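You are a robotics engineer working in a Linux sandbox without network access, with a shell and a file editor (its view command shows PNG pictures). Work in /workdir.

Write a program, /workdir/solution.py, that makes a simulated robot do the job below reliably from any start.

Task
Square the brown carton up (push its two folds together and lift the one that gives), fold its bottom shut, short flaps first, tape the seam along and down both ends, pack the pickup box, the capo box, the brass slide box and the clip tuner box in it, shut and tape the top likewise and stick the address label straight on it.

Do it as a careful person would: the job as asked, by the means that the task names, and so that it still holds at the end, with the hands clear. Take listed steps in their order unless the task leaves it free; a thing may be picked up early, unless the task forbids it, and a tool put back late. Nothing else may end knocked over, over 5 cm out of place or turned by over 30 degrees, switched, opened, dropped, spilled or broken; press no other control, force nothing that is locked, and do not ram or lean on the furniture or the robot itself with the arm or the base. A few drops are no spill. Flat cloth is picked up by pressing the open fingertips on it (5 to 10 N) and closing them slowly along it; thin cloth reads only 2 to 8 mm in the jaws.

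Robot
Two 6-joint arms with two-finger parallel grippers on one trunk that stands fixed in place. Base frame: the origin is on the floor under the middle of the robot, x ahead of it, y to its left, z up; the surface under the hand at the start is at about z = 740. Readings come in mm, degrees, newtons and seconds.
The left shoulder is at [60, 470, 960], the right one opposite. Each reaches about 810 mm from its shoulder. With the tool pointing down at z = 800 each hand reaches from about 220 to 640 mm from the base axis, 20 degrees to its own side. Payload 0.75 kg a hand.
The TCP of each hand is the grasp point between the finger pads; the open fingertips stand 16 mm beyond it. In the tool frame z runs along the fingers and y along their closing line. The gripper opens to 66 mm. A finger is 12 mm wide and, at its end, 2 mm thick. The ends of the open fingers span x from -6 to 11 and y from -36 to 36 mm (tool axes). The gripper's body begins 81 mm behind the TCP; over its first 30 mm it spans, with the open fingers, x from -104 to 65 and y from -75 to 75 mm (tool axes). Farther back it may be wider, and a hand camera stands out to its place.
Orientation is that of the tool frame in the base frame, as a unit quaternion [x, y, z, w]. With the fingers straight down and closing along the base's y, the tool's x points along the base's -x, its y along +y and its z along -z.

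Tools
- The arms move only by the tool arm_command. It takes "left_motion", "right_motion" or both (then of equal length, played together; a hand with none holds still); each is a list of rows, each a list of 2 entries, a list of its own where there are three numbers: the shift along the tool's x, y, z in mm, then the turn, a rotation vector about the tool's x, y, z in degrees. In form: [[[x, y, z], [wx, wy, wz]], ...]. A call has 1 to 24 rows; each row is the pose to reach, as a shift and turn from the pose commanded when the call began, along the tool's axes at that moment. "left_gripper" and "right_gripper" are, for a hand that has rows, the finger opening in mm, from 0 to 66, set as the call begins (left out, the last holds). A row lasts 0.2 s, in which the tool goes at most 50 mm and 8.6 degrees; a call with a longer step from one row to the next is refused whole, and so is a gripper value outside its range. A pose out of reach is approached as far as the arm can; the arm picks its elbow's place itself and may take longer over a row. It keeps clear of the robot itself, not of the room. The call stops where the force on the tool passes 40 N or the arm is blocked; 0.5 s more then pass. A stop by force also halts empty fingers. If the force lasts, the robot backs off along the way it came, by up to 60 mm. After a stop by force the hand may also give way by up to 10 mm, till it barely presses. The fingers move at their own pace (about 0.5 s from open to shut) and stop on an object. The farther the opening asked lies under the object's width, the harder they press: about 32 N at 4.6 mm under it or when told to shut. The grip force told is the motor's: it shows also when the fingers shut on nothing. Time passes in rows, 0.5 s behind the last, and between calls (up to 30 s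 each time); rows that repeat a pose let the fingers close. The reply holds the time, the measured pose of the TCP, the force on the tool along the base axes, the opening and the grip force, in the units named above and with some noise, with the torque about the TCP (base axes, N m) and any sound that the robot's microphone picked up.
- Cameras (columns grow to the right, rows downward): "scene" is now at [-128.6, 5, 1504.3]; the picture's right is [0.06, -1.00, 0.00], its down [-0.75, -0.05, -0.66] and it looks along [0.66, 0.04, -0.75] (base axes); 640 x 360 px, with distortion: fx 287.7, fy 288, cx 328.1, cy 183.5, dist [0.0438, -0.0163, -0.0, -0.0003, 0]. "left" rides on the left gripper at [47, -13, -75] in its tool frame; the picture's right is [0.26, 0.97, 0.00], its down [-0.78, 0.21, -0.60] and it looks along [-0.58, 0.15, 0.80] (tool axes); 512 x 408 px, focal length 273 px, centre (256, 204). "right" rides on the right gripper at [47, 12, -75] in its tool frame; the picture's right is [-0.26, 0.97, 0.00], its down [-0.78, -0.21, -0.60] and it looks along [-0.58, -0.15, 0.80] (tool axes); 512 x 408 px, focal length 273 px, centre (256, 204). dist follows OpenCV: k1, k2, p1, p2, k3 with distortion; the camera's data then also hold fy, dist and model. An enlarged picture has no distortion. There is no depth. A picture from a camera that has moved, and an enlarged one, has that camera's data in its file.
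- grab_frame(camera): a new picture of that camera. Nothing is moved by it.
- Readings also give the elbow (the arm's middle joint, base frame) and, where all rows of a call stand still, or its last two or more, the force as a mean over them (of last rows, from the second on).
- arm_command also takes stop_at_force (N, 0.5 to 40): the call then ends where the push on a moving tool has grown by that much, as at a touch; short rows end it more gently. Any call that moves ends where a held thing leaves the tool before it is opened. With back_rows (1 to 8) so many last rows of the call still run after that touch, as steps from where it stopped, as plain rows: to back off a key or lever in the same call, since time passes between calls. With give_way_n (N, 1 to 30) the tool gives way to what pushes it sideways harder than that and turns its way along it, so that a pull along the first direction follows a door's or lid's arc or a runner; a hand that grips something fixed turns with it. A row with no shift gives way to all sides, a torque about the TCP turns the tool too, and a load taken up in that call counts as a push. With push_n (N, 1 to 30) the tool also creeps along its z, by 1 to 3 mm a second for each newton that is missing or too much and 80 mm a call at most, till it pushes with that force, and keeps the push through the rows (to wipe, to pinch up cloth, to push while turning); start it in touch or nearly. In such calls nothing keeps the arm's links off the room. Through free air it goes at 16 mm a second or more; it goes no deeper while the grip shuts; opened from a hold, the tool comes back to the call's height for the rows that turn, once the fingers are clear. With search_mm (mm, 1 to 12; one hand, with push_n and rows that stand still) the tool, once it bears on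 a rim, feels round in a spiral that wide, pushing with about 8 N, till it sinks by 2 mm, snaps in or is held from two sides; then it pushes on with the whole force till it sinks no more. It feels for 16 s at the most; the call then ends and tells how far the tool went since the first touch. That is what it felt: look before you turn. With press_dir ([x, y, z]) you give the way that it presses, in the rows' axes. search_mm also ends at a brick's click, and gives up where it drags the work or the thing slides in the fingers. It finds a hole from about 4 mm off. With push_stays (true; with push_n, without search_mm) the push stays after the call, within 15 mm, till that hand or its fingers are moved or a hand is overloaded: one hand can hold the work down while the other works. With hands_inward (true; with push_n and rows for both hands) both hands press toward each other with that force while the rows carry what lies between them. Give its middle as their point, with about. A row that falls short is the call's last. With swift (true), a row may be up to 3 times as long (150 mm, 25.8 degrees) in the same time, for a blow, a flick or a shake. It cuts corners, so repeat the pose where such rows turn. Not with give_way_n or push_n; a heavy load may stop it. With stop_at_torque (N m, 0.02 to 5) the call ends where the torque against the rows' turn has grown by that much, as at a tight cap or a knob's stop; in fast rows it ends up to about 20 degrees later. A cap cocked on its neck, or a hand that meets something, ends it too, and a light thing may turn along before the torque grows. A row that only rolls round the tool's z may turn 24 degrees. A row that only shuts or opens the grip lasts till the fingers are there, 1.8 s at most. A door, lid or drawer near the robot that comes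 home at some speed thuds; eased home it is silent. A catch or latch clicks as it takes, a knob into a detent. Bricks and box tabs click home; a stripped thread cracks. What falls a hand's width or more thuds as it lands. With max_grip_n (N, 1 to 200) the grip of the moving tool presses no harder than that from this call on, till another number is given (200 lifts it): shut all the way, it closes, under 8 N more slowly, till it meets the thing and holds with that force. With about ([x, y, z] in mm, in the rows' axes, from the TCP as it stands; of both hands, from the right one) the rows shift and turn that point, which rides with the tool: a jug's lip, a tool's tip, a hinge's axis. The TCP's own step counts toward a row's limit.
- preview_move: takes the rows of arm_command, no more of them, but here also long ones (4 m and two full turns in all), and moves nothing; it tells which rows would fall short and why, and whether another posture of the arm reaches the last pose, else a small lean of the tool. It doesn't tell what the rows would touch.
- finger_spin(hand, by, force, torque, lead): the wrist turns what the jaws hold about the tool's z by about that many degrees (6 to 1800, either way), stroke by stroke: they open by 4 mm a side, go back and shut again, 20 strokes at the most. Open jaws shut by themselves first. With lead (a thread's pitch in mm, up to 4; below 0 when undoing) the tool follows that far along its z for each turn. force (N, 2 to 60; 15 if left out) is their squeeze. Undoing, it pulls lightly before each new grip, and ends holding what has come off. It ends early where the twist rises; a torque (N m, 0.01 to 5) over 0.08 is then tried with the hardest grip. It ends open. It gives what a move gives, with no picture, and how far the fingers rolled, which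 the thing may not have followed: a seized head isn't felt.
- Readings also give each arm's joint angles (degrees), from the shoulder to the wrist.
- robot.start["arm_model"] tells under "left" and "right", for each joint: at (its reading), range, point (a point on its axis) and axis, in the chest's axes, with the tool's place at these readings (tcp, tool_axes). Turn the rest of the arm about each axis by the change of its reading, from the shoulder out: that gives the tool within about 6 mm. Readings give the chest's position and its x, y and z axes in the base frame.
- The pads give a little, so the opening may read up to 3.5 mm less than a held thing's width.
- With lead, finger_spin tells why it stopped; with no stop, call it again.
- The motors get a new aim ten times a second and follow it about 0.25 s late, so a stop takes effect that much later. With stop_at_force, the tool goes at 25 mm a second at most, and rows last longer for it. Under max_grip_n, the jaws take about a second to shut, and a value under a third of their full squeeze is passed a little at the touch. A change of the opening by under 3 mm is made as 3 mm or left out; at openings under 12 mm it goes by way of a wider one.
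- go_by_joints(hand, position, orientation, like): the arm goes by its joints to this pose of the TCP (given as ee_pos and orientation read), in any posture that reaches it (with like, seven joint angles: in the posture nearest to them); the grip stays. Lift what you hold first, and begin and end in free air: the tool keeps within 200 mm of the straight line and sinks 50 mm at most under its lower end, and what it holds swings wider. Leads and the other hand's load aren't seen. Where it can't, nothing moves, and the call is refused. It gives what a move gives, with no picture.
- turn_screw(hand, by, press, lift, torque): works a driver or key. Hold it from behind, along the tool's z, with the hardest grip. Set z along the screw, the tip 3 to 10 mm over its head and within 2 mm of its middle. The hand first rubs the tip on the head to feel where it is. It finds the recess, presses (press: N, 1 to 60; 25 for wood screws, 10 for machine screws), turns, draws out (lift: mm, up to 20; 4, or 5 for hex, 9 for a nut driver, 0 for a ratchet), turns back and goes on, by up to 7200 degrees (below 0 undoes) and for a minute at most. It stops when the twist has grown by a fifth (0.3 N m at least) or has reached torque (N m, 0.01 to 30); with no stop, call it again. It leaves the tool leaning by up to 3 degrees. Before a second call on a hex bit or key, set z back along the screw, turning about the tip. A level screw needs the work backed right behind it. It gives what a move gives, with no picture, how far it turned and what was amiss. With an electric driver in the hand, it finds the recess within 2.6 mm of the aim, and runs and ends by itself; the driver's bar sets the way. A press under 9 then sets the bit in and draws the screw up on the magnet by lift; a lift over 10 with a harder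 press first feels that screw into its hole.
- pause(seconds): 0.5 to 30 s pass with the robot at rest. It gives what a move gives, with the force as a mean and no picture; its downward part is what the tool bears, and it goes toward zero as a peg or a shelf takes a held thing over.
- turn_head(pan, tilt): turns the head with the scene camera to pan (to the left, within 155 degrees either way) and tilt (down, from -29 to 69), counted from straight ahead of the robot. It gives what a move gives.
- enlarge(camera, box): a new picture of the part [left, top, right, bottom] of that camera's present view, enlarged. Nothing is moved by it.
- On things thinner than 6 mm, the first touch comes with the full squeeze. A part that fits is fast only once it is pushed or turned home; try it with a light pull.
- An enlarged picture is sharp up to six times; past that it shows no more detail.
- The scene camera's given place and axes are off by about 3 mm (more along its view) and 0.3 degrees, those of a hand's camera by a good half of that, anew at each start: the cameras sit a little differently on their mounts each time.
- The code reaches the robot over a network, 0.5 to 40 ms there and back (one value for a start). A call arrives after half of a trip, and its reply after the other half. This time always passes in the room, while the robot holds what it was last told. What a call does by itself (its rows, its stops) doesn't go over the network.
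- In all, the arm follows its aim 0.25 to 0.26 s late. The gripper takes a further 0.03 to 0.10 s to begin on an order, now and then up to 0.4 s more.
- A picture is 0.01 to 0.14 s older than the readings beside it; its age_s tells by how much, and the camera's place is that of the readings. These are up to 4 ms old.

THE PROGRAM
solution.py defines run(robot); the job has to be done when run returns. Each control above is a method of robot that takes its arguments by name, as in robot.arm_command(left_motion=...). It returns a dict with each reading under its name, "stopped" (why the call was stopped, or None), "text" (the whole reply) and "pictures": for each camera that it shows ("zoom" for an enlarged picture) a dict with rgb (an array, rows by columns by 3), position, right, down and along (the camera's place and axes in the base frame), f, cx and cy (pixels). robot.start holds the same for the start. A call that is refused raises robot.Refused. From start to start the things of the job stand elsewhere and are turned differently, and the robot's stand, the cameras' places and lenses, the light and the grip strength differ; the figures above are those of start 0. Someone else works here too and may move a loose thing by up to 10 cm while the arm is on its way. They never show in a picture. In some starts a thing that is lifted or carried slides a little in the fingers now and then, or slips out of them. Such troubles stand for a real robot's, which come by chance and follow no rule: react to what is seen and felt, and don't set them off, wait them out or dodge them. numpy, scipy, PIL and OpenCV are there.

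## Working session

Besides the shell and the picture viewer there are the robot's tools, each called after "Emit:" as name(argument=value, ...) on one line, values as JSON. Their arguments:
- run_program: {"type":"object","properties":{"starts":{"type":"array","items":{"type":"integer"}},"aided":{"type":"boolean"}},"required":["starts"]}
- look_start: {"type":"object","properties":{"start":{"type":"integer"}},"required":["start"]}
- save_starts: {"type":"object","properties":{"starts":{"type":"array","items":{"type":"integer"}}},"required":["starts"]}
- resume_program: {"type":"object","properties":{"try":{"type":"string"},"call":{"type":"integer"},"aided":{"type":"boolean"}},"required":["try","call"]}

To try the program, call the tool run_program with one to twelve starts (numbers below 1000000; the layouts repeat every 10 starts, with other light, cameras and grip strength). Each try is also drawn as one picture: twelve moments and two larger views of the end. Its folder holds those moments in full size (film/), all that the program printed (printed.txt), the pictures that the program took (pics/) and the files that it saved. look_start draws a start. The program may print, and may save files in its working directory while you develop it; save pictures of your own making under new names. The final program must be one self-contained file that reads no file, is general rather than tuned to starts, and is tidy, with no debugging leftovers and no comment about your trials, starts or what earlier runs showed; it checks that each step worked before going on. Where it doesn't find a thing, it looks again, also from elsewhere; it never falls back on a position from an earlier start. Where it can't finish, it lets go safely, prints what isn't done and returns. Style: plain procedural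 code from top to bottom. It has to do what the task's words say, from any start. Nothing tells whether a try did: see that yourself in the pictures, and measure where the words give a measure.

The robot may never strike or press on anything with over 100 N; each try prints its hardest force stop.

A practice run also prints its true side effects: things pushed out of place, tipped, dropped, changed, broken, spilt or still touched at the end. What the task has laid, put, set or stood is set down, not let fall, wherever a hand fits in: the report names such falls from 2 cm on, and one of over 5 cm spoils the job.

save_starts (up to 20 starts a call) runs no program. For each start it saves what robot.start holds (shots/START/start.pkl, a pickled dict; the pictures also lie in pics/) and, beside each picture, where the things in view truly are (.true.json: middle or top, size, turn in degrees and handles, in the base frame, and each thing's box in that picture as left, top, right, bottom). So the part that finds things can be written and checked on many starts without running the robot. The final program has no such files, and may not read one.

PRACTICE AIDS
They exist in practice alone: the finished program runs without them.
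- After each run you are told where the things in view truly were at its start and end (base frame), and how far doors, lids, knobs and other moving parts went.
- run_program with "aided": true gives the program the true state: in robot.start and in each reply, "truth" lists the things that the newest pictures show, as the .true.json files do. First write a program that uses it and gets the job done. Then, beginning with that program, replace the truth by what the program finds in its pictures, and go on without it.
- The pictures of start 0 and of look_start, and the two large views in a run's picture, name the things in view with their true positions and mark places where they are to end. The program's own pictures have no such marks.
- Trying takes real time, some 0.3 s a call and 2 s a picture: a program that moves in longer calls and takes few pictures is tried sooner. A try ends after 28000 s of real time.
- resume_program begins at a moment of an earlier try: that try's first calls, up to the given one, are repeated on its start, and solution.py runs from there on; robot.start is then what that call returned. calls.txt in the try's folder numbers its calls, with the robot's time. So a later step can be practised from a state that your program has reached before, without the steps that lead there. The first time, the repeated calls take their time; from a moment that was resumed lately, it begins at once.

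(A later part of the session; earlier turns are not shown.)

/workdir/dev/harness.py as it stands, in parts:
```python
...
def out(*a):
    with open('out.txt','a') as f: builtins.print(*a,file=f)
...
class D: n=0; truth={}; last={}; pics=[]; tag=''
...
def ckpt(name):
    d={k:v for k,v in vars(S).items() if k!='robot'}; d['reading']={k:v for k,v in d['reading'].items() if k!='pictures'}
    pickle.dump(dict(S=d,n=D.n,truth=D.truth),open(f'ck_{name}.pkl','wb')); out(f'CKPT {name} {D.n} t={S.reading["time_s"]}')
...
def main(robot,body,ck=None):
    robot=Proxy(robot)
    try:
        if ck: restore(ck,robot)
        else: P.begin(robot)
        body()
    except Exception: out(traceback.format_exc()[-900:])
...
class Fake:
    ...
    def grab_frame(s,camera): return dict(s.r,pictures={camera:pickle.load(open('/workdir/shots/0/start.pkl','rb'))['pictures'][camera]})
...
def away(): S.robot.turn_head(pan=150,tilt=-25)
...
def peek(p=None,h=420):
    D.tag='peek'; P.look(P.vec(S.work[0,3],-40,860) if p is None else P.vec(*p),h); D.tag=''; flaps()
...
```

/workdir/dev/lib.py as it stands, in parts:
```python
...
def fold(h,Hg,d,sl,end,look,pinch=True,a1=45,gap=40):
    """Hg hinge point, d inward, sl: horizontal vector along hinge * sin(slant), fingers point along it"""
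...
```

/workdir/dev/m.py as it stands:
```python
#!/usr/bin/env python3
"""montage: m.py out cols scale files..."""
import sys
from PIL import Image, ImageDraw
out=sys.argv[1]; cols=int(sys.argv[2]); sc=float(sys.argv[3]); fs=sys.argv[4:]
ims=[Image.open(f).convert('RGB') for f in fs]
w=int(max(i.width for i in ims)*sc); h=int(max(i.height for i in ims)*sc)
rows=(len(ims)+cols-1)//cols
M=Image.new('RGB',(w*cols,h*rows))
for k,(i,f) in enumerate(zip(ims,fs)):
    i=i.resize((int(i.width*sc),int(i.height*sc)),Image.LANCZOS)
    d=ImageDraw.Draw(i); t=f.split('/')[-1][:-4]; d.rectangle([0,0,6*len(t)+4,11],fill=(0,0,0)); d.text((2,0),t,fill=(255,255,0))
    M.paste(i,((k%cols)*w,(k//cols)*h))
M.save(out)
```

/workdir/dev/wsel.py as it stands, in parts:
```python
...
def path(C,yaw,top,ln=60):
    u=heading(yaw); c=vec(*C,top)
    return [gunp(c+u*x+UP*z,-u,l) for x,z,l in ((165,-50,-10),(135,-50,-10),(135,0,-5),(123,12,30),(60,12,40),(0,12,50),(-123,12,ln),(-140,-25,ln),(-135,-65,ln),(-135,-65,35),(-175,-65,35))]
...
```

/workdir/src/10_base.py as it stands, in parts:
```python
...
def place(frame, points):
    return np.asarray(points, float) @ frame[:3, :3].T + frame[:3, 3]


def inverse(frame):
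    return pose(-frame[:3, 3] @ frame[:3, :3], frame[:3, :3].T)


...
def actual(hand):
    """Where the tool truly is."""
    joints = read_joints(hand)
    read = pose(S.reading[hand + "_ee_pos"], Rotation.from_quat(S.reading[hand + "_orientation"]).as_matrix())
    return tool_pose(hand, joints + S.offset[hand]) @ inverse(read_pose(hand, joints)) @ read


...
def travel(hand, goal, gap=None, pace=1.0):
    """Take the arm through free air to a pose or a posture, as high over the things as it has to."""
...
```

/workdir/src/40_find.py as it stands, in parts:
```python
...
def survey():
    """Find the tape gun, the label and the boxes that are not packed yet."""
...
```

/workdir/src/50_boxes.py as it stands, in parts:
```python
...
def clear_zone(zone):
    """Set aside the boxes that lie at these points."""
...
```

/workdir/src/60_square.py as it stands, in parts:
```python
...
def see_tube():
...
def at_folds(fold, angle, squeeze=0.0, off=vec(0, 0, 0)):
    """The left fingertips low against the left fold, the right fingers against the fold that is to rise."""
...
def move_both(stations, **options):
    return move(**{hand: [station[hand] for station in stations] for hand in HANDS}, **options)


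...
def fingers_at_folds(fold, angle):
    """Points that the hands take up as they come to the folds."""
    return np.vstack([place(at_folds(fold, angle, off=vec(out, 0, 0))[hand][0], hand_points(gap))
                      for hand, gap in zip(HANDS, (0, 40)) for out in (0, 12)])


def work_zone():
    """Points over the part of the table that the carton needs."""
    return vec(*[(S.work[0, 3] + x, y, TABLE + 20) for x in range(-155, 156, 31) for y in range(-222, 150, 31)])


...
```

Emit:
run_program(starts=[100,103], aided=true)

```text
start 100: the program ran to its end; ended at 401 s after 191 calls; force stops 2, the hardest at 40 N; side effects: none; picture: runs/065_start100/film.png
truly, at the start (base frame, mm): brown carton middle [452.0, 88.0, 742.0], turned -81.0 degrees; pickup box middle [623.0, 274.0, 758.0], turned -42.0 degrees; brown carton inside top [408.0, 81.0, 828.0], turned -81.0 degrees; capo box middle [549.0, -303.0, 753.0], turned 36.0 degrees; brass slide box middle [365.0, 306.0, 757.0], turned -17.0 degrees; clip tuner box middle [388.0, -270.0, 755.0], turned 7.0 degrees; address label middle [459.0, 448.0, 815.0], turned -105.0 degrees; brown carton back bottom flap middle [385.0, -94.0, 752.0], turned to 0.0 degrees (shut 90.0, open 0.0); label feeder middle [484.0, 441.0, 777.0], turned -105.0 degrees; brown carton back wall middle [477.0, -80.0, 752.0], turned to 178.0 degrees (shut 90.0, open 0.0); brown carton front bottom flap middle [359.0, 74.0, 742.0], turned to 0.0 degrees (shut 90.0, open 0.0); brown carton left bottom flap middle [358.0, 109.0, 749.0], turned to 0.0 degrees (shut 90.0, open 0.0); brown carton left wall middle [447.0, 123.0, 749.0], turned to 2.0 degrees (shut 90.0, open 0.0); brown carton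 back top flap middle [570.0, -66.0, 752.0], turned to 0.0 degrees (shut 90.0, open 0.0); brown carton left top flap middle [536.0, 136.0, 749.0], turned to 0.0 degrees (shut 90.0, open 0.0); brown carton front top flap middle [545.0, 102.0, 742.0], turned to 0.0 degrees (shut 90.0, open 0.0)
truly, at the end (base frame, mm): brown carton middle [462.0, 126.0, 742.0], turned -83.0 degrees; pickup box middle [623.0, 274.0, 758.0], turned -42.0 degrees; brown carton inside top [418.0, 121.0, 828.0], turned -83.0 degrees; capo box middle [555.0, -336.0, 753.0], turned 18.0 degrees; brass slide box middle [358.0, 302.0, 757.0], turned -90.0 degrees; clip tuner box middle [388.0, -270.0, 755.0], turned 7.0 degrees; brown carton left wall middle [457.0, 164.0, 767.0], turned to 14.4 degrees (shut 90.0, open 0.0); brown carton left top flap middle [546.0, 176.0, 767.0], turned to 0.1 degrees (shut 90.0, open 0.0); red tape gun middle [516.0, -443.0, 769.0], turned 5.0 degrees; brown carton left bottom flap middle [368.0, 153.0, 767.0], turned to 0.1 degrees (shut 90.0, open 0.0); brown carton front top flap middle [555.0, 139.0, 742.0], turned to 0.2 degrees (shut 90.0, open 0.0); brown carton right wall middle [489.0, -75.0, 763.0], turned to 14.4 degrees (shut 90.0, open 0.0); brown carton right top flap middle [578.0, -63.0, 763.0], turned to -0.0 degrees (shut 90.0, open 0.0); brown carton front bottom flap middle [369.0, 114.0, 742.0], turned to 0.4 degrees (shut 90.0, open 0.0); brown carton right bottom flap middle [399.0, -86.0, 763.0], turned to -0.1 degrees (shut 90.0, open 0.0); brown carton back wall middle [484.0, -37.0, 788.0], turned to 165.6 degrees (shut 90.0, open 0.0)
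truly, parts that move: brown carton back bottom flap turns from 90 (shut) to 0 (open) degrees: 0 at the start, 0 to 0.4 on the way, 0.4 at the end; brown carton back wall turns from 90 (shut) to 0 (open) degrees: 178 at the start, 113.4 to 178 on the way, 165.6 at the end; brown carton front bottom flap turns from 90 (shut) to 0 (open) degrees: 0 at the start, 0 to 0.4 on the way, 0.4 at the end; brown carton left bottom flap turns from 90 (shut) to 0 (open) degrees: 0 at the start, 0 to 0.1 on the way, 0.1 at the end; brown carton left wall turns from 90 (shut) to 0 (open) degrees: 2 at the start, 2 to 66.6 on the way, 14.4 at the end; brown carton back top flap turns from 90 (shut) to 0 (open) degrees: 0 at the start, 0 to 0.4 on the way, 0.4 at the end; brown carton left top flap turns from 90 (shut) to 0 (open) degrees: 0 at the start, 0 to 0.1 on the way, 0.1 at the end; brown carton front top flap turns from 90 (shut) to 0 (open) degrees: 0 at the start, 0 to 0.3 on the way, 0.2 at the end

start 103: the program ran to its end; ended at 401 s after 227 calls; force stops 0; side effects: parcel is still touched; parcel back is still touched; picture: runs/065_start103/film.png
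truly, at the start (base frame, mm): brown carton middle [440.0, 135.0, 742.0], turned -90.0 degrees; pickup box middle [465.0, 320.0, 758.0], turned -2.0 degrees; brown carton inside top [395.0, 135.0, 828.0], turned -90.0 degrees; capo box middle [465.0, -218.0, 753.0], turned 2.0 degrees; brass slide box middle [353.0, 358.0, 757.0], turned -42.0 degrees; clip tuner box middle [340.0, -225.0, 755.0], turned 4.0 degrees; address label middle [475.0, 440.0, 815.0], turned -90.0 degrees; brown carton back bottom flap middle [346.0, -35.0, 752.0], turned to 0.0 degrees (shut 90.0, open 0.0); brown carton back wall middle [440.0, -35.0, 752.0], turned to 178.0 degrees (shut 90.0, open 0.0); label feeder middle [501.0, 440.0, 777.0], turned -90.0 degrees; brown carton left bottom flap middle [350.0, 170.0, 749.0], turned to 0.0 degrees (shut 90.0, open 0.0); brown carton front bottom flap middle [346.0, 135.0, 742.0], turned to 0.0 degrees (shut 90.0, open 0.0); brown carton left wall middle [440.0, 170.0, 749.0], turned to 2.0 degrees (shut 90.0, open 0.0); brown carton back top flap middle [534.0, -35.0, 752.0], turned to 0.0 degrees (shut 90.0, open 0.0); brown carton left top flap middle [530.0, 170.0, 749.0], turned to 0.0 degrees (shut 90.0, open 0.0); brown carton front top flap middle [534.0, 135.0, 742.0], turned to 0.0 degrees (shut 90.0, open 0.0)
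truly, at the end (base frame, mm): brown carton middle [440.0, 3.0, 742.0], turned -67.0 degrees; pickup box middle [485.0, 332.0, 758.0], turned 91.0 degrees; brown carton inside top [399.0, -14.0, 828.0], turned -67.0 degrees; capo box middle [614.0, -482.0, 753.0], turned 0.0 degrees; brass slide box middle [322.0, 295.0, 757.0], turned -72.0 degrees; clip tuner box middle [343.0, -285.0, 755.0], turned -7.0 degrees; address label middle [475.0, 440.0, 815.0], turned -90.0 degrees; brown carton right wall middle [520.0, -186.0, 745.0], turned to 2.0 degrees (shut 90.0, open 0.0); brown carton left wall middle [426.0, 35.0, 749.0], turned to 2.0 degrees (shut 90.0, open 0.0); brown carton right top flap middle [603.0, -151.0, 745.0], turned to 0.2 degrees (shut 90.0, open 0.0); brown carton left top flap middle [509.0, 70.0, 749.0], turned to 0.0 degrees (shut 90.0, open 0.0); brown carton back wall middle [506.0, -153.0, 752.0], turned to 178.0 degrees (shut 90.0, open 0.0); red tape gun middle [462.0, -362.0, 769.0], turned 4.0 degrees; brown carton back top flap middle [593.0, -117.0, 751.0], turned to 0.2 degrees (shut 90.0, open 0.0); brown carton front top flap middle [526.0, 40.0, 742.0], turned to 0.2 degrees (shut 90.0, open 0.0); brown carton right bottom flap middle [437.0, -221.0, 745.0], turned to 0.0 degrees (shut 90.0, open 0.0)
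truly, parts that move: brown carton back bottom flap turns from 90 (shut) to 0 (open) degrees: 0 at the start, 0 to 0.2 on the way, 0.2 at the end; brown carton back wall turns from 90 (shut) to 0 (open) degrees: 178 at the start, 178 to 178 on the way, 178 at the end; brown carton left bottom flap turns from 90 (shut) to 0 (open) degrees: 0 at the start, 0 to 0 on the way, 0 at the end; brown carton front bottom flap turns from 90 (shut) to 0 (open) degrees: 0 at the start, 0 to 0.1 on the way, 0.1 at the end; brown carton left wall turns from 90 (shut) to 0 (open) degrees: 2 at the start, 2 to 2 on the way, 2 at the end; brown carton back top flap turns from 90 (shut) to 0 (open) degrees: 0 at the start, 0 to 0.2 on the way, 0.2 at the end; brown carton left top flap turns from 90 (shut) to 0 (open) degrees: 0 at the start, 0 to 0 on the way, 0 at the end; brown carton front top flap turns from 90 (shut) to 0 (open) degrees: 0 at the start, 0 to 0.2 on the way, 0.2 at the end
```

```bash
cd /workdir; cat > dev/l.sh <<'E'
#!/bin/bash
# l.sh [n]: out.txt of the last batch
cd /workdir; N=${1:-$(ls runs | sort -V | tail -1 | cut -d_ -f1)}; for d in runs/${N}_*; do echo "== $d"; cat $d/out.txt | grep -v "${2:-zzzz}" | cut -c1-${3:-190}; done
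E
chmod +x dev/l.sh; dev/l.sh
```

```text
== runs/065_start100
CKPT calibrate 70 t=144.5
CKPT look_around 71 t=144.5
[76] fit_carton .. .. [[ 632.5  105.7 -150.     2. ] [ 618.4  104.6 -150.    13. ] [ 602.3  101.9 -150.    24. ] [ 584.6   97.8 -150.    35. ] [ 566.1   92.5 -150.    46. ] [ 547.4   86.  -1
[76] see_tube -> [(435,206,740|-81.2) 2.24]
   T  | [452.0, 88.0, 742.0] -81.0 0
[93] carry_box brass slide left (0,0,29|180.0) (360,300,740|90.0) 60 -> True
[100] fit_carton .. .. [[ 632.2  105.2 -150.     2. ] [ 618.2  104.1 -150.    13. ] [ 602.   101.4 -150.    24. ] [ 584.3   97.3 -150.    35. ] [ 565.8   92.  -150.    46. ] [ 547.1   85.6 -
[100] see_tube -> [(435,204,740|-81.2) 2.26]
   T rw=2 lw=2 | [452.0, 88.0, 742.0] -81.0 0
  [105] STOP stopped in row 10 (left hand): the force on the tool passed its limit at 40 N (the readings are from after the stop); the commanded pose is now the measured one
[105] open_tube (435,206,740|-81.2) 0 2.24 13 -> (447,98,740|-80.0)
   T lw=2 rw=2 | [480.0, 73.0, 787.0] -82.0 22
[123] fit_carton .. .. [[ 657.9   87.8 -150.     2. ] [ 643.3   87.  -150.    13. ] [ 626.7   84.7 -150.    24. ] [ 608.5   81.  -150.    35. ] [ 589.6   75.9 -150.    46. ] [ 570.5   69.7 -
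[123] see_tube -> [(465,189,740|-82.6) 2.01]
   T  | [479.0, 71.0, 742.0] -82.0 0
[126] fit_carton .. .. [[ 658.    87.2 -150.     2. ] [ 643.4   86.5 -150.    13. ] [ 626.7   84.2 -150.    24. ] [ 608.6   80.4 -150.    35. ] [ 589.7   75.4 -150.    46. ] [ 570.6   69.2 -
[126] see_tube -> [(464,188,740|-82.3) 1.87]
   T lw=2 rw=2 | [479.0, 71.0, 742.0] -82.0 0
  [131] STOP stopped in row 10 (left hand): the force on the tool passed its limit at 40 N (the readings are from after the stop); the commanded pose is now the measured one
[131] open_tube (465,189,740|-82.6) 0 2.01 17 -> (447,98,740|-80.0)
   T lw=66 rw=66 | [482.0, 37.0, 744.0] -84.0 1
[149] fit_carton .. .. [[ 669.4  101.3 -150.     2. ] [ 654.6  100.3 -150.    13. ] [ 637.7   97.7 -150.    24. ] [ 619.3   93.7 -150.    35. ] [ 600.2   88.4 -150.    46. ] [ 581.   82. -15
[149] see_tube -> [(464,206,740|-83.4) 12.46]
   T  | [476.0, 88.0, 742.0] -84.0 0
[152] fit_carton .. .. [[ 669.2  101.6 -150.     2. ] [ 654.3  100.5 -150.    13. ] [ 637.4   97.9 -150.    24. ] [ 619.1   93.9 -150.    35. ] [ 600.    88.6 -150.    46. ] [ 580.8   82.3 -
[152] see_tube -> [(464,207,740|-83.6) 12.81]
   T lw=13 rw=13 | [476.0, 88.0, 742.0] -84.0 0
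  [154] STOP stopped in row 12 (right hand): the arm was blocked; the commanded pose is now the measured one
[157] open_tube (464,206,740|-83.4) 0 12.46 21 -> None
   T lw=14 rw=14 | [471.0, 101.0, 742.0] -83.0 0
[165] fit_carton .. .. [[ 665.1  116.7 -150.     2. ] [ 650.3  115.3 -150.    13. ] [ 633.5  112.4 -150.    24. ] [ 615.2  108.1 -150.    35. ] [ 596.2  102.6 -150.    46. ] [ 577.   96. -15
[165] see_tube -> [(457,219,740|-82.8) 14.57]
   T  | [471.0, 101.0, 742.0] -83.0 0
[168] fit_carton .. .. [[ 664.5  116.8 -150.     2. ] [ 649.8  115.4 -150.    13. ] [ 633.   112.6 -150.    24. ] [ 614.7  108.3 -150.    35. ] [ 595.7  102.7 -150.    46. ] [ 576.5   96.2 -
[168] see_tube -> [(457,218,740|-82.8) 14.60]
   T lw=14 rw=14 | [471.0, 101.0, 742.0] -83.0 0
  [170] STOP stopped in row 12 (right hand): the arm was blocked; the commanded pose is now the measured one
[173] open_tube (457,219,740|-82.8) 0 14.57 21 -> None
   T lw=14 rw=14 | [467.0, 114.0, 742.0] -83.0 0
[181] fit_carton .. .. [[ 660.1  130.5 -150.     2. ] [ 645.5  128.8 -150.    13. ] [ 628.8  125.6 -150.    24. ] [ 610.6  121.1 -150.    35. ] [ 591.6  115.3 -150.    46. ] [ 572.5  108.6 -
[181] see_tube -> [(452,232,740|-82.5) 14.35]
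   T  | [467.0, 114.0, 742.0] -83.0 0
[184] fit_carton .. .. [[ 660.3  130.6 -150.     2. ] [ 645.7  128.9 -150.    13. ] [ 629.   125.8 -150.    24. ] [ 610.8  121.2 -150.    35. ] [ 591.8  115.5 -150.    46. ] [ 572.7  108.7 -
[184] see_tube -> [(452,231,740|-82.5) 14.31]
   T lw=14 rw=14 | [467.0, 114.0, 742.0] -83.0 0
  [186] STOP stopped in row 12 (right hand): the arm was blocked; the commanded pose is now the measured one
[189] open_tube (452,232,740|-82.5) 0 14.35 21 -> None
   T lw=14 rw=14 | [462.0, 126.0, 742.0] -83.0 0
Traceback (most recent call last):
  File "/workdir/dev/harness.py", line 39, in main
    body()
    ~~~~^^
  File "solution.py", line 6, in body
    try: steps('calibrate','look_around','square_carton','stand_carton',('shut_flaps',BOTTOM_UP))
         ~~~~~^^^^^^^^^^^^^^^^^^^^^^^^^^^^^^^^^^^^^^^^^^^^^^^^^^^^^^^^^^^^^^^^^^^^^^^^^^^^^^^^^^^
  File "/workdir/dev/harness.py", line 122, in steps
    getattr(P,f)(*a); ckpt(f+''.join(str(int(x)) for x in a))
    ~~~~~~~~~~~~^^^^
  File "/tmp/prog_7449.py", line 1125, in square_carton
    raise Failed("the carton could not be squared up")
prog.Failed: the carton could not be squared up

== runs/065_start103
CKPT calibrate 71 t=145.7
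CKPT look_around 72 t=145.7
[77] fit_carton .. .. [[ 601.   149.3 -150.     2. ] [ 587.5  147.2 -150.    13. ] [ 571.9  143.7 -150.    24. ] [ 554.8  138.8 -150.    35. ] [ 536.7  132.8 -150.    46. ] [ 518.4  125.8 -1
[77] see_tube -> [(435,255,740|-89.9) 1.75]
   T  | None None None
[92] carry_box pickup left (0,0,30|180.0) (480,320,740|90.0) 60 -> True
[100] carry_box capo right (0,0,29|180.0) (360,-320,740|0.0) 60 -> False
[119] carry_box capo right (27,0,29|180.0) (620,-260,740|135.0) 60 -> True
[129] carry_box clip tuner right (0,0,29|180.0) (340,-280,740|0.0) 60 -> False
[139] carry_box clip tuner right (0,0,29|180.0) (340,-280,740|0.0) 60 -> False
[157] carry_box clip tuner right (0,0,29|180.0) (340,-280,740|0.0) 60 -> True
[164] fit_carton .. .. [[ 598.3  151.3 -150.     2. ] [ 584.9  149.2 -150.    13. ] [ 569.4  145.7 -150.    24. ] [ 552.3  140.7 -150.    35. ] [ 534.2  134.6 -150.    46. ] [ 515.9  127.6 -
[164] see_tube -> [(435,255,740|-90.0) 1.85]
   T rw=2 lw=2 | [440.0, 135.0, 742.0] -90.0 0
[169] open_tube (435,255,740|-89.9) -32 1.75 13 -> (399,98,740|-80.0)
   T lw=2 rw=2 | [442.0, 0.0, 742.0] -67.0 0
[185] fit_carton .. .. [[ 640.1   12.8 -150.     2. ] [ 625.8   13.7 -150.    13. ] [ 609.4   12.9 -150.    24. ] [ 591.6   10.5 -150.    35. ] [ 572.9    6.7 -150.    46. ] [ 554.     1.5 -
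[185] see_tube -> [(389,108,740|-66.4) 1.57]
   T  | [442.0, 0.0, 742.0] -67.0 0
[200] carry_box capo right (27,0,29|180.0) (620,-480,740|0.0) 60 -> True
[207] fit_carton .. .. [[ 640.9    8.2 -150.     2. ] [ 626.6    9.1 -150.    13. ] [ 610.2    8.4 -150.    24. ] [ 592.3    6.2 -150.    35. ] [ 573.6    2.4 -150.    46. ] [ 554.8   -2.7 -
[207] see_tube -> [(388,109,740|-66.3) 1.50]
   T lw=2 rw=2 | [442.0, 0.0, 742.0] -67.0 0
  [209] STOP stopped in row 11 (right hand): the arm was blocked; the commanded pose is now the measured one
[212] open_tube (389,108,740|-66.4) 32 1.57 17 -> None
   T lw=2 rw=2 | [441.0, 1.0, 742.0] -67.0 0
[220] fit_carton .. .. [[ 633.    27.9 -150.     2. ] [ 618.9   28.4 -150.    13. ] [ 602.7   27.3 -150.    24. ] [ 584.9   24.7 -150.    35. ] [ 566.3   20.6 -150.    46. ] [ 547.5   15.2 -
[220] see_tube -> [(389,110,740|-66.8) 1.43]
   T  | [441.0, 1.0, 742.0] -67.0 0
[223] fit_carton .. .. [[ 632.    27.6 -150.     2. ] [ 617.9   28.1 -150.    13. ] [ 601.7   27.  -150.    24. ] [ 584.    24.4 -150.    35. ] [ 565.4   20.3 -150.    46. ] [ 546.6   14.9 -
[223] see_tube -> [(388,110,740|-66.7) 1.31]
   T lw=2 rw=2 | [441.0, 1.0, 742.0] -67.0 0
  [225] STOP stopped in row 11 (right hand): the arm was blocked; the commanded pose is now the measured one
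1, 3)], step=5, hold=1)
    ~~~~~~~~~^^^^^^^^^^^^^^^^^^^^^^^^^^^^^^^^^^^^^^^^^^^^^^^^^^^^^^^^^^^^^^^^^^^^^^^^^^^^^^^^^^^^^^^^^^^^^^^^^^^^
  File "/tmp/prog_7443.py", line 1045, in move_both
    return move(**{hand: [station[hand] for station in stations] for hand in HANDS}, **options)
  File "/tmp/prog_7443.py", line 338, in move
    return play({hand: rows + rows[-1:] * hold for hand, rows in steps.items()}, grips, options)
  File "/tmp/prog_7443.py", line 301, in play
    S.reading = S.robot.arm_command(**request)
                ~~~~~~~~~~~~~~~~~~~^^^^^^^^^^^
  File "/workdir/dev/harness.py", line 19, in f
    r=getattr(s._r,name)(**k)
           ~~~~~~~~~~~~^^
Refused: row 17 steps farther than a row can; nothing moved
```

```bash
cd /workdir
cat > solution.py <<'E'
import sys; sys.path.insert(0,'/workdir/dev')
from harness import *
from prog import *
def st(tag,fold):
    s=f'[{D.n}] {tag}'
    for h in HANDS: s+=f" | {place(inverse(fold),place(actual(h),TIP))} lag{lag(h)@fold[:3,:3]} F{vec(*S.reading[h+'_force'])@fold[:3,:3]}"
    out(s); peek(place(fold,(200,0,30)),300)
def body():
    survey(); fold,angle=see_tube(); clear_zone(np.vstack([fingers_at_folds(fold, angle), work_zone()]))
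    for hand, gap in zip(HANDS, (0, 40)): travel(hand, at_folds(fold, angle, off=vec(12, 0, 60))[hand][0], gap)
    S.fold=fold; ckpt('hover')
    move_both([at_folds(fold, angle, off=vec(12, 0, z)) for z in (12, 0)], step=12); st('down',fold)
    move_both([at_folds(fold, angle, 2)], step=4, hold=1); st('2',fold)
    move_both([at_folds(fold, angle, 13)], step=4, hold=1); st('13',fold); S.robot.grab_frame(camera='left'); S.robot.grab_frame(camera='right')
    for a in (6,10,15,20,30,40):
        move_both([at_folds(fold, a, 13)], step=5, hold=1); st(a,fold)
    away()
def run(robot): main(robot,body,'065_start100/ck_look_around.pkl')
E
```

```text
(no output)
```

Emit:
resume_program(try="065_start100", call=71, aided=true)

```text
start 100: the program ran to its end; ended at 216 s after 49 calls; force stops 0; side effects: parcel is still touched; parcel right is still touched; parcel back is still touched; parcel left is still touched; picture: runs/066_start100/film.png
truly, at the start (base frame, mm): brown carton middle [452.0, 88.0, 742.0], turned -81.0 degrees; pickup box middle [623.0, 274.0, 758.0], turned -42.0 degrees; brown carton inside top [408.0, 81.0, 828.0], turned -81.0 degrees; capo box middle [549.0, -303.0, 753.0], turned 36.0 degrees; brass slide box middle [365.0, 306.0, 757.0], turned -17.0 degrees; clip tuner box middle [388.0, -270.0, 755.0], turned 7.0 degrees; address label middle [459.0, 448.0, 815.0], turned -105.0 degrees; brown carton back bottom flap middle [385.0, -94.0, 752.0], turned to 0.0 degrees (shut 90.0, open 0.0); label feeder middle [484.0, 441.0, 777.0], turned -105.0 degrees; brown carton back wall middle [477.0, -80.0, 752.0], turned to 178.0 degrees (shut 90.0, open 0.0); brown carton front bottom flap middle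 [359.0, 74.0, 742.0], turned to 0.0 degrees (shut 90.0, open 0.0); brown carton left bottom flap middle [358.0, 109.0, 749.0], turned to 0.0 degrees (shut 90.0, open 0.0); brown carton left wall middle [447.0, 123.0, 749.0], turned to 2.0 degrees (shut 90.0, open 0.0); brown carton back top flap middle [570.0, -66.0, 752.0], turned to 0.0 degrees (shut 90.0, open 0.0); brown carton left top flap middle [536.0, 136.0, 749.0], turned to 0.0 degrees (shut 90.0, open 0.0); brown carton front top flap middle [545.0, 102.0, 742.0], turned to 0.0 degrees (shut 90.0, open 0.0)
truly, at the end (base frame, mm): brown carton middle [451.0, 102.0, 773.0], turned -80.0 degrees; pickup box middle [623.0, 274.0, 758.0], turned -42.0 degrees; brown carton inside top [403.0, 116.0, 857.0], turned -80.0 degrees; capo box middle [549.0, -303.0, 753.0], turned 36.0 degrees; brass slide box middle [358.0, 301.0, 757.0], turned -90.0 degrees; clip tuner box middle [388.0, -270.0, 755.0], turned 7.0 degrees; brown carton left wall middle [445.0, 137.0, 771.0], turned to 2.0 degrees (shut 90.0, open 0.0); brown carton right wall middle [485.0, -92.0, 829.0], turned to 2.0 degrees (shut 90.0, open 0.0); brown carton left top flap middle [533.0, 153.0, 771.0], turned to -0.0 degrees (shut 90.0, open 0.0); brown carton right bottom flap middle [397.0, -108.0, 829.0], turned to 0.0 degrees (shut 90.0, open 0.0); brown carton back wall middle [479.0, -57.0, 827.0], turned to 178.0 degrees (shut 90.0, open 0.0); brown carton left bottom flap middle [356.0, 121.0, 770.0], turned to 0.0 degrees (shut 90.0, open 0.0); brown carton right top flap middle [574.0, -76.0, 829.0], turned to 0.0 degrees (shut 90.0, open 0.0); brown carton front top flap middle [543.0, 119.0, 774.0], turned to 0.4 degrees (shut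 90.0, open 0.0); brown carton back bottom flap middle [387.0, -73.0, 826.0], turned to 0.0 degrees (shut 90.0, open 0.0); brown carton front bottom flap middle [359.0, 86.0, 773.0], turned to 0.1 degrees (shut 90.0, open 0.0)
truly, parts that move: brown carton back bottom flap turns from 90 (shut) to 0 (open) degrees: 0 at the start, 0 to 0 on the way, 0 at the end; brown carton back wall turns from 90 (shut) to 0 (open) degrees: 178 at the start, 178 to 178 on the way, 178 at the end; brown carton front bottom flap turns from 90 (shut) to 0 (open) degrees: 0 at the start, 0 to 0.1 on the way, 0.1 at the end; brown carton left bottom flap turns from 90 (shut) to 0 (open) degrees: 0 at the start, 0 to 0 on the way, 0 at the end; brown carton left wall turns from 90 (shut) to 0 (open) degrees: 2 at the start, 2 to 2 on the way, 2 at the end; brown carton back top flap turns from 90 (shut) to 0 (open) degrees: 0 at the start, 0 to 0 on the way, 0 at the end; brown carton left top flap turns from 90 (shut) to 0 (open) degrees: 0 at the start, 0 to 0 on the way, -0 at the end; brown carton front top flap turns from 90 (shut) to 0 (open) degrees: 0 at the start, 0 to 0.4 on the way, 0.4 at the end
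```

```bash
cd /workdir && dev/l.sh; D=$(ls -d runs/* | sort -V | tail -1); dev/m.py tmp/a.png 3 0.75 $(ls $D/pics/*.png | sort -V | tail -9)
```

```text
== runs/066_start100
CKPT hover 99 t=198.9
[100] down | [-18.2  -0.8   0.6] lag[-2.1 -0.8 -0.3] F[-4.3 -4.1  5. ] | [428.8  -0.5   2.5] lag[-0.1 -0.5  0.5] F[-0.8  0.9  3.1]
   T lw=2 | [452.0, 88.0, 742.0] -81.0 0
[102] 2 | [-9.2  4.3  0.6] lag[-5.1  4.1 -0.4] F[-11.9  -6.8  10.3] | [410.1  -1.6   2. ] lag[-6.6 -1.5  0. ] F[  4.3 -10.1   2.7]
   T lw=2 | [451.0, 92.0, 742.0] -81.0 0
[104] 13 | [-4.6  3.1  0.6] lag[-0.6  3.1 -0.4] F[-19.3  -1.4   2.2] | [409.3  -1.3   2.3] lag[-7.4 -1.3  0.2] F[16.1  2.2 -1.4]
   T lw=2 | [450.0, 93.0, 742.0] -81.0 0
[108] 6 | [-4.1  2.3  0.7] lag[-0.1  2.3 -0.2] F[-9.1  4.5  2.3] | [409.4  -3.    9. ] lag[-6.6 -2.9 -0.8] F[14.   0.5 -4.5]
   T rw=2 lw=2 | [450.0, 92.0, 744.0] -81.0 1
[110] 10 | [-5.1  1.9  0.6] lag[-1.1  1.8 -0.4] F[-8.7  3.3  4. ] | [407.8  -2.2  21.9] lag[-6.5 -2.1  0.4] F[14.6 -1.5 -4.5]
   T rw=2 lw=2 | [449.0, 93.0, 748.0] -81.0 3
[112] 15 | [-5.7  1.8  0.5] lag[-1.7  1.8 -0.5] F[-9.6  2.6  6.1] | [405.8  -1.9  36.2] lag[-5.4 -1.9  0.2] F[14.4 -1.  -3.9]
   T rw=2 lw=2 | [449.0, 94.0, 752.0] -81.0 5
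[114] 20 | [-5.8  1.8  0.5] lag[-1.8  1.8 -0.5] F[-10.    1.2   5.7] | [403.5  -1.6  52.4] lag[-3.4 -1.7  2.2] F[15.4 -1.2 -2.6]
   T rw=2 lw=2 | [449.0, 95.0, 757.0] -81.0 7
[116] 30 | [-7.1  1.9  0.6] lag[-3.2  1.9 -0.4] F[-10.5   0.7   6.2] | [397.    0.8  80.4] lag[2.7 0.7 3.4] F[18.3 -3.  -0.4]
   T lw=2 rw=2 | [449.0, 97.0, 765.0] -81.0 11
[118] 40 | [-8.9  2.8  0.6] lag[-4.8  2.8 -0.3] F[-15.   -0.    8.6] | [388.9   6.  107.7] lag[11.4  5.7  6.4] F[20.5 -2.8  0.3]
   T lw=2 rw=2 | [451.0, 101.0, 773.0] -80.0 15
```

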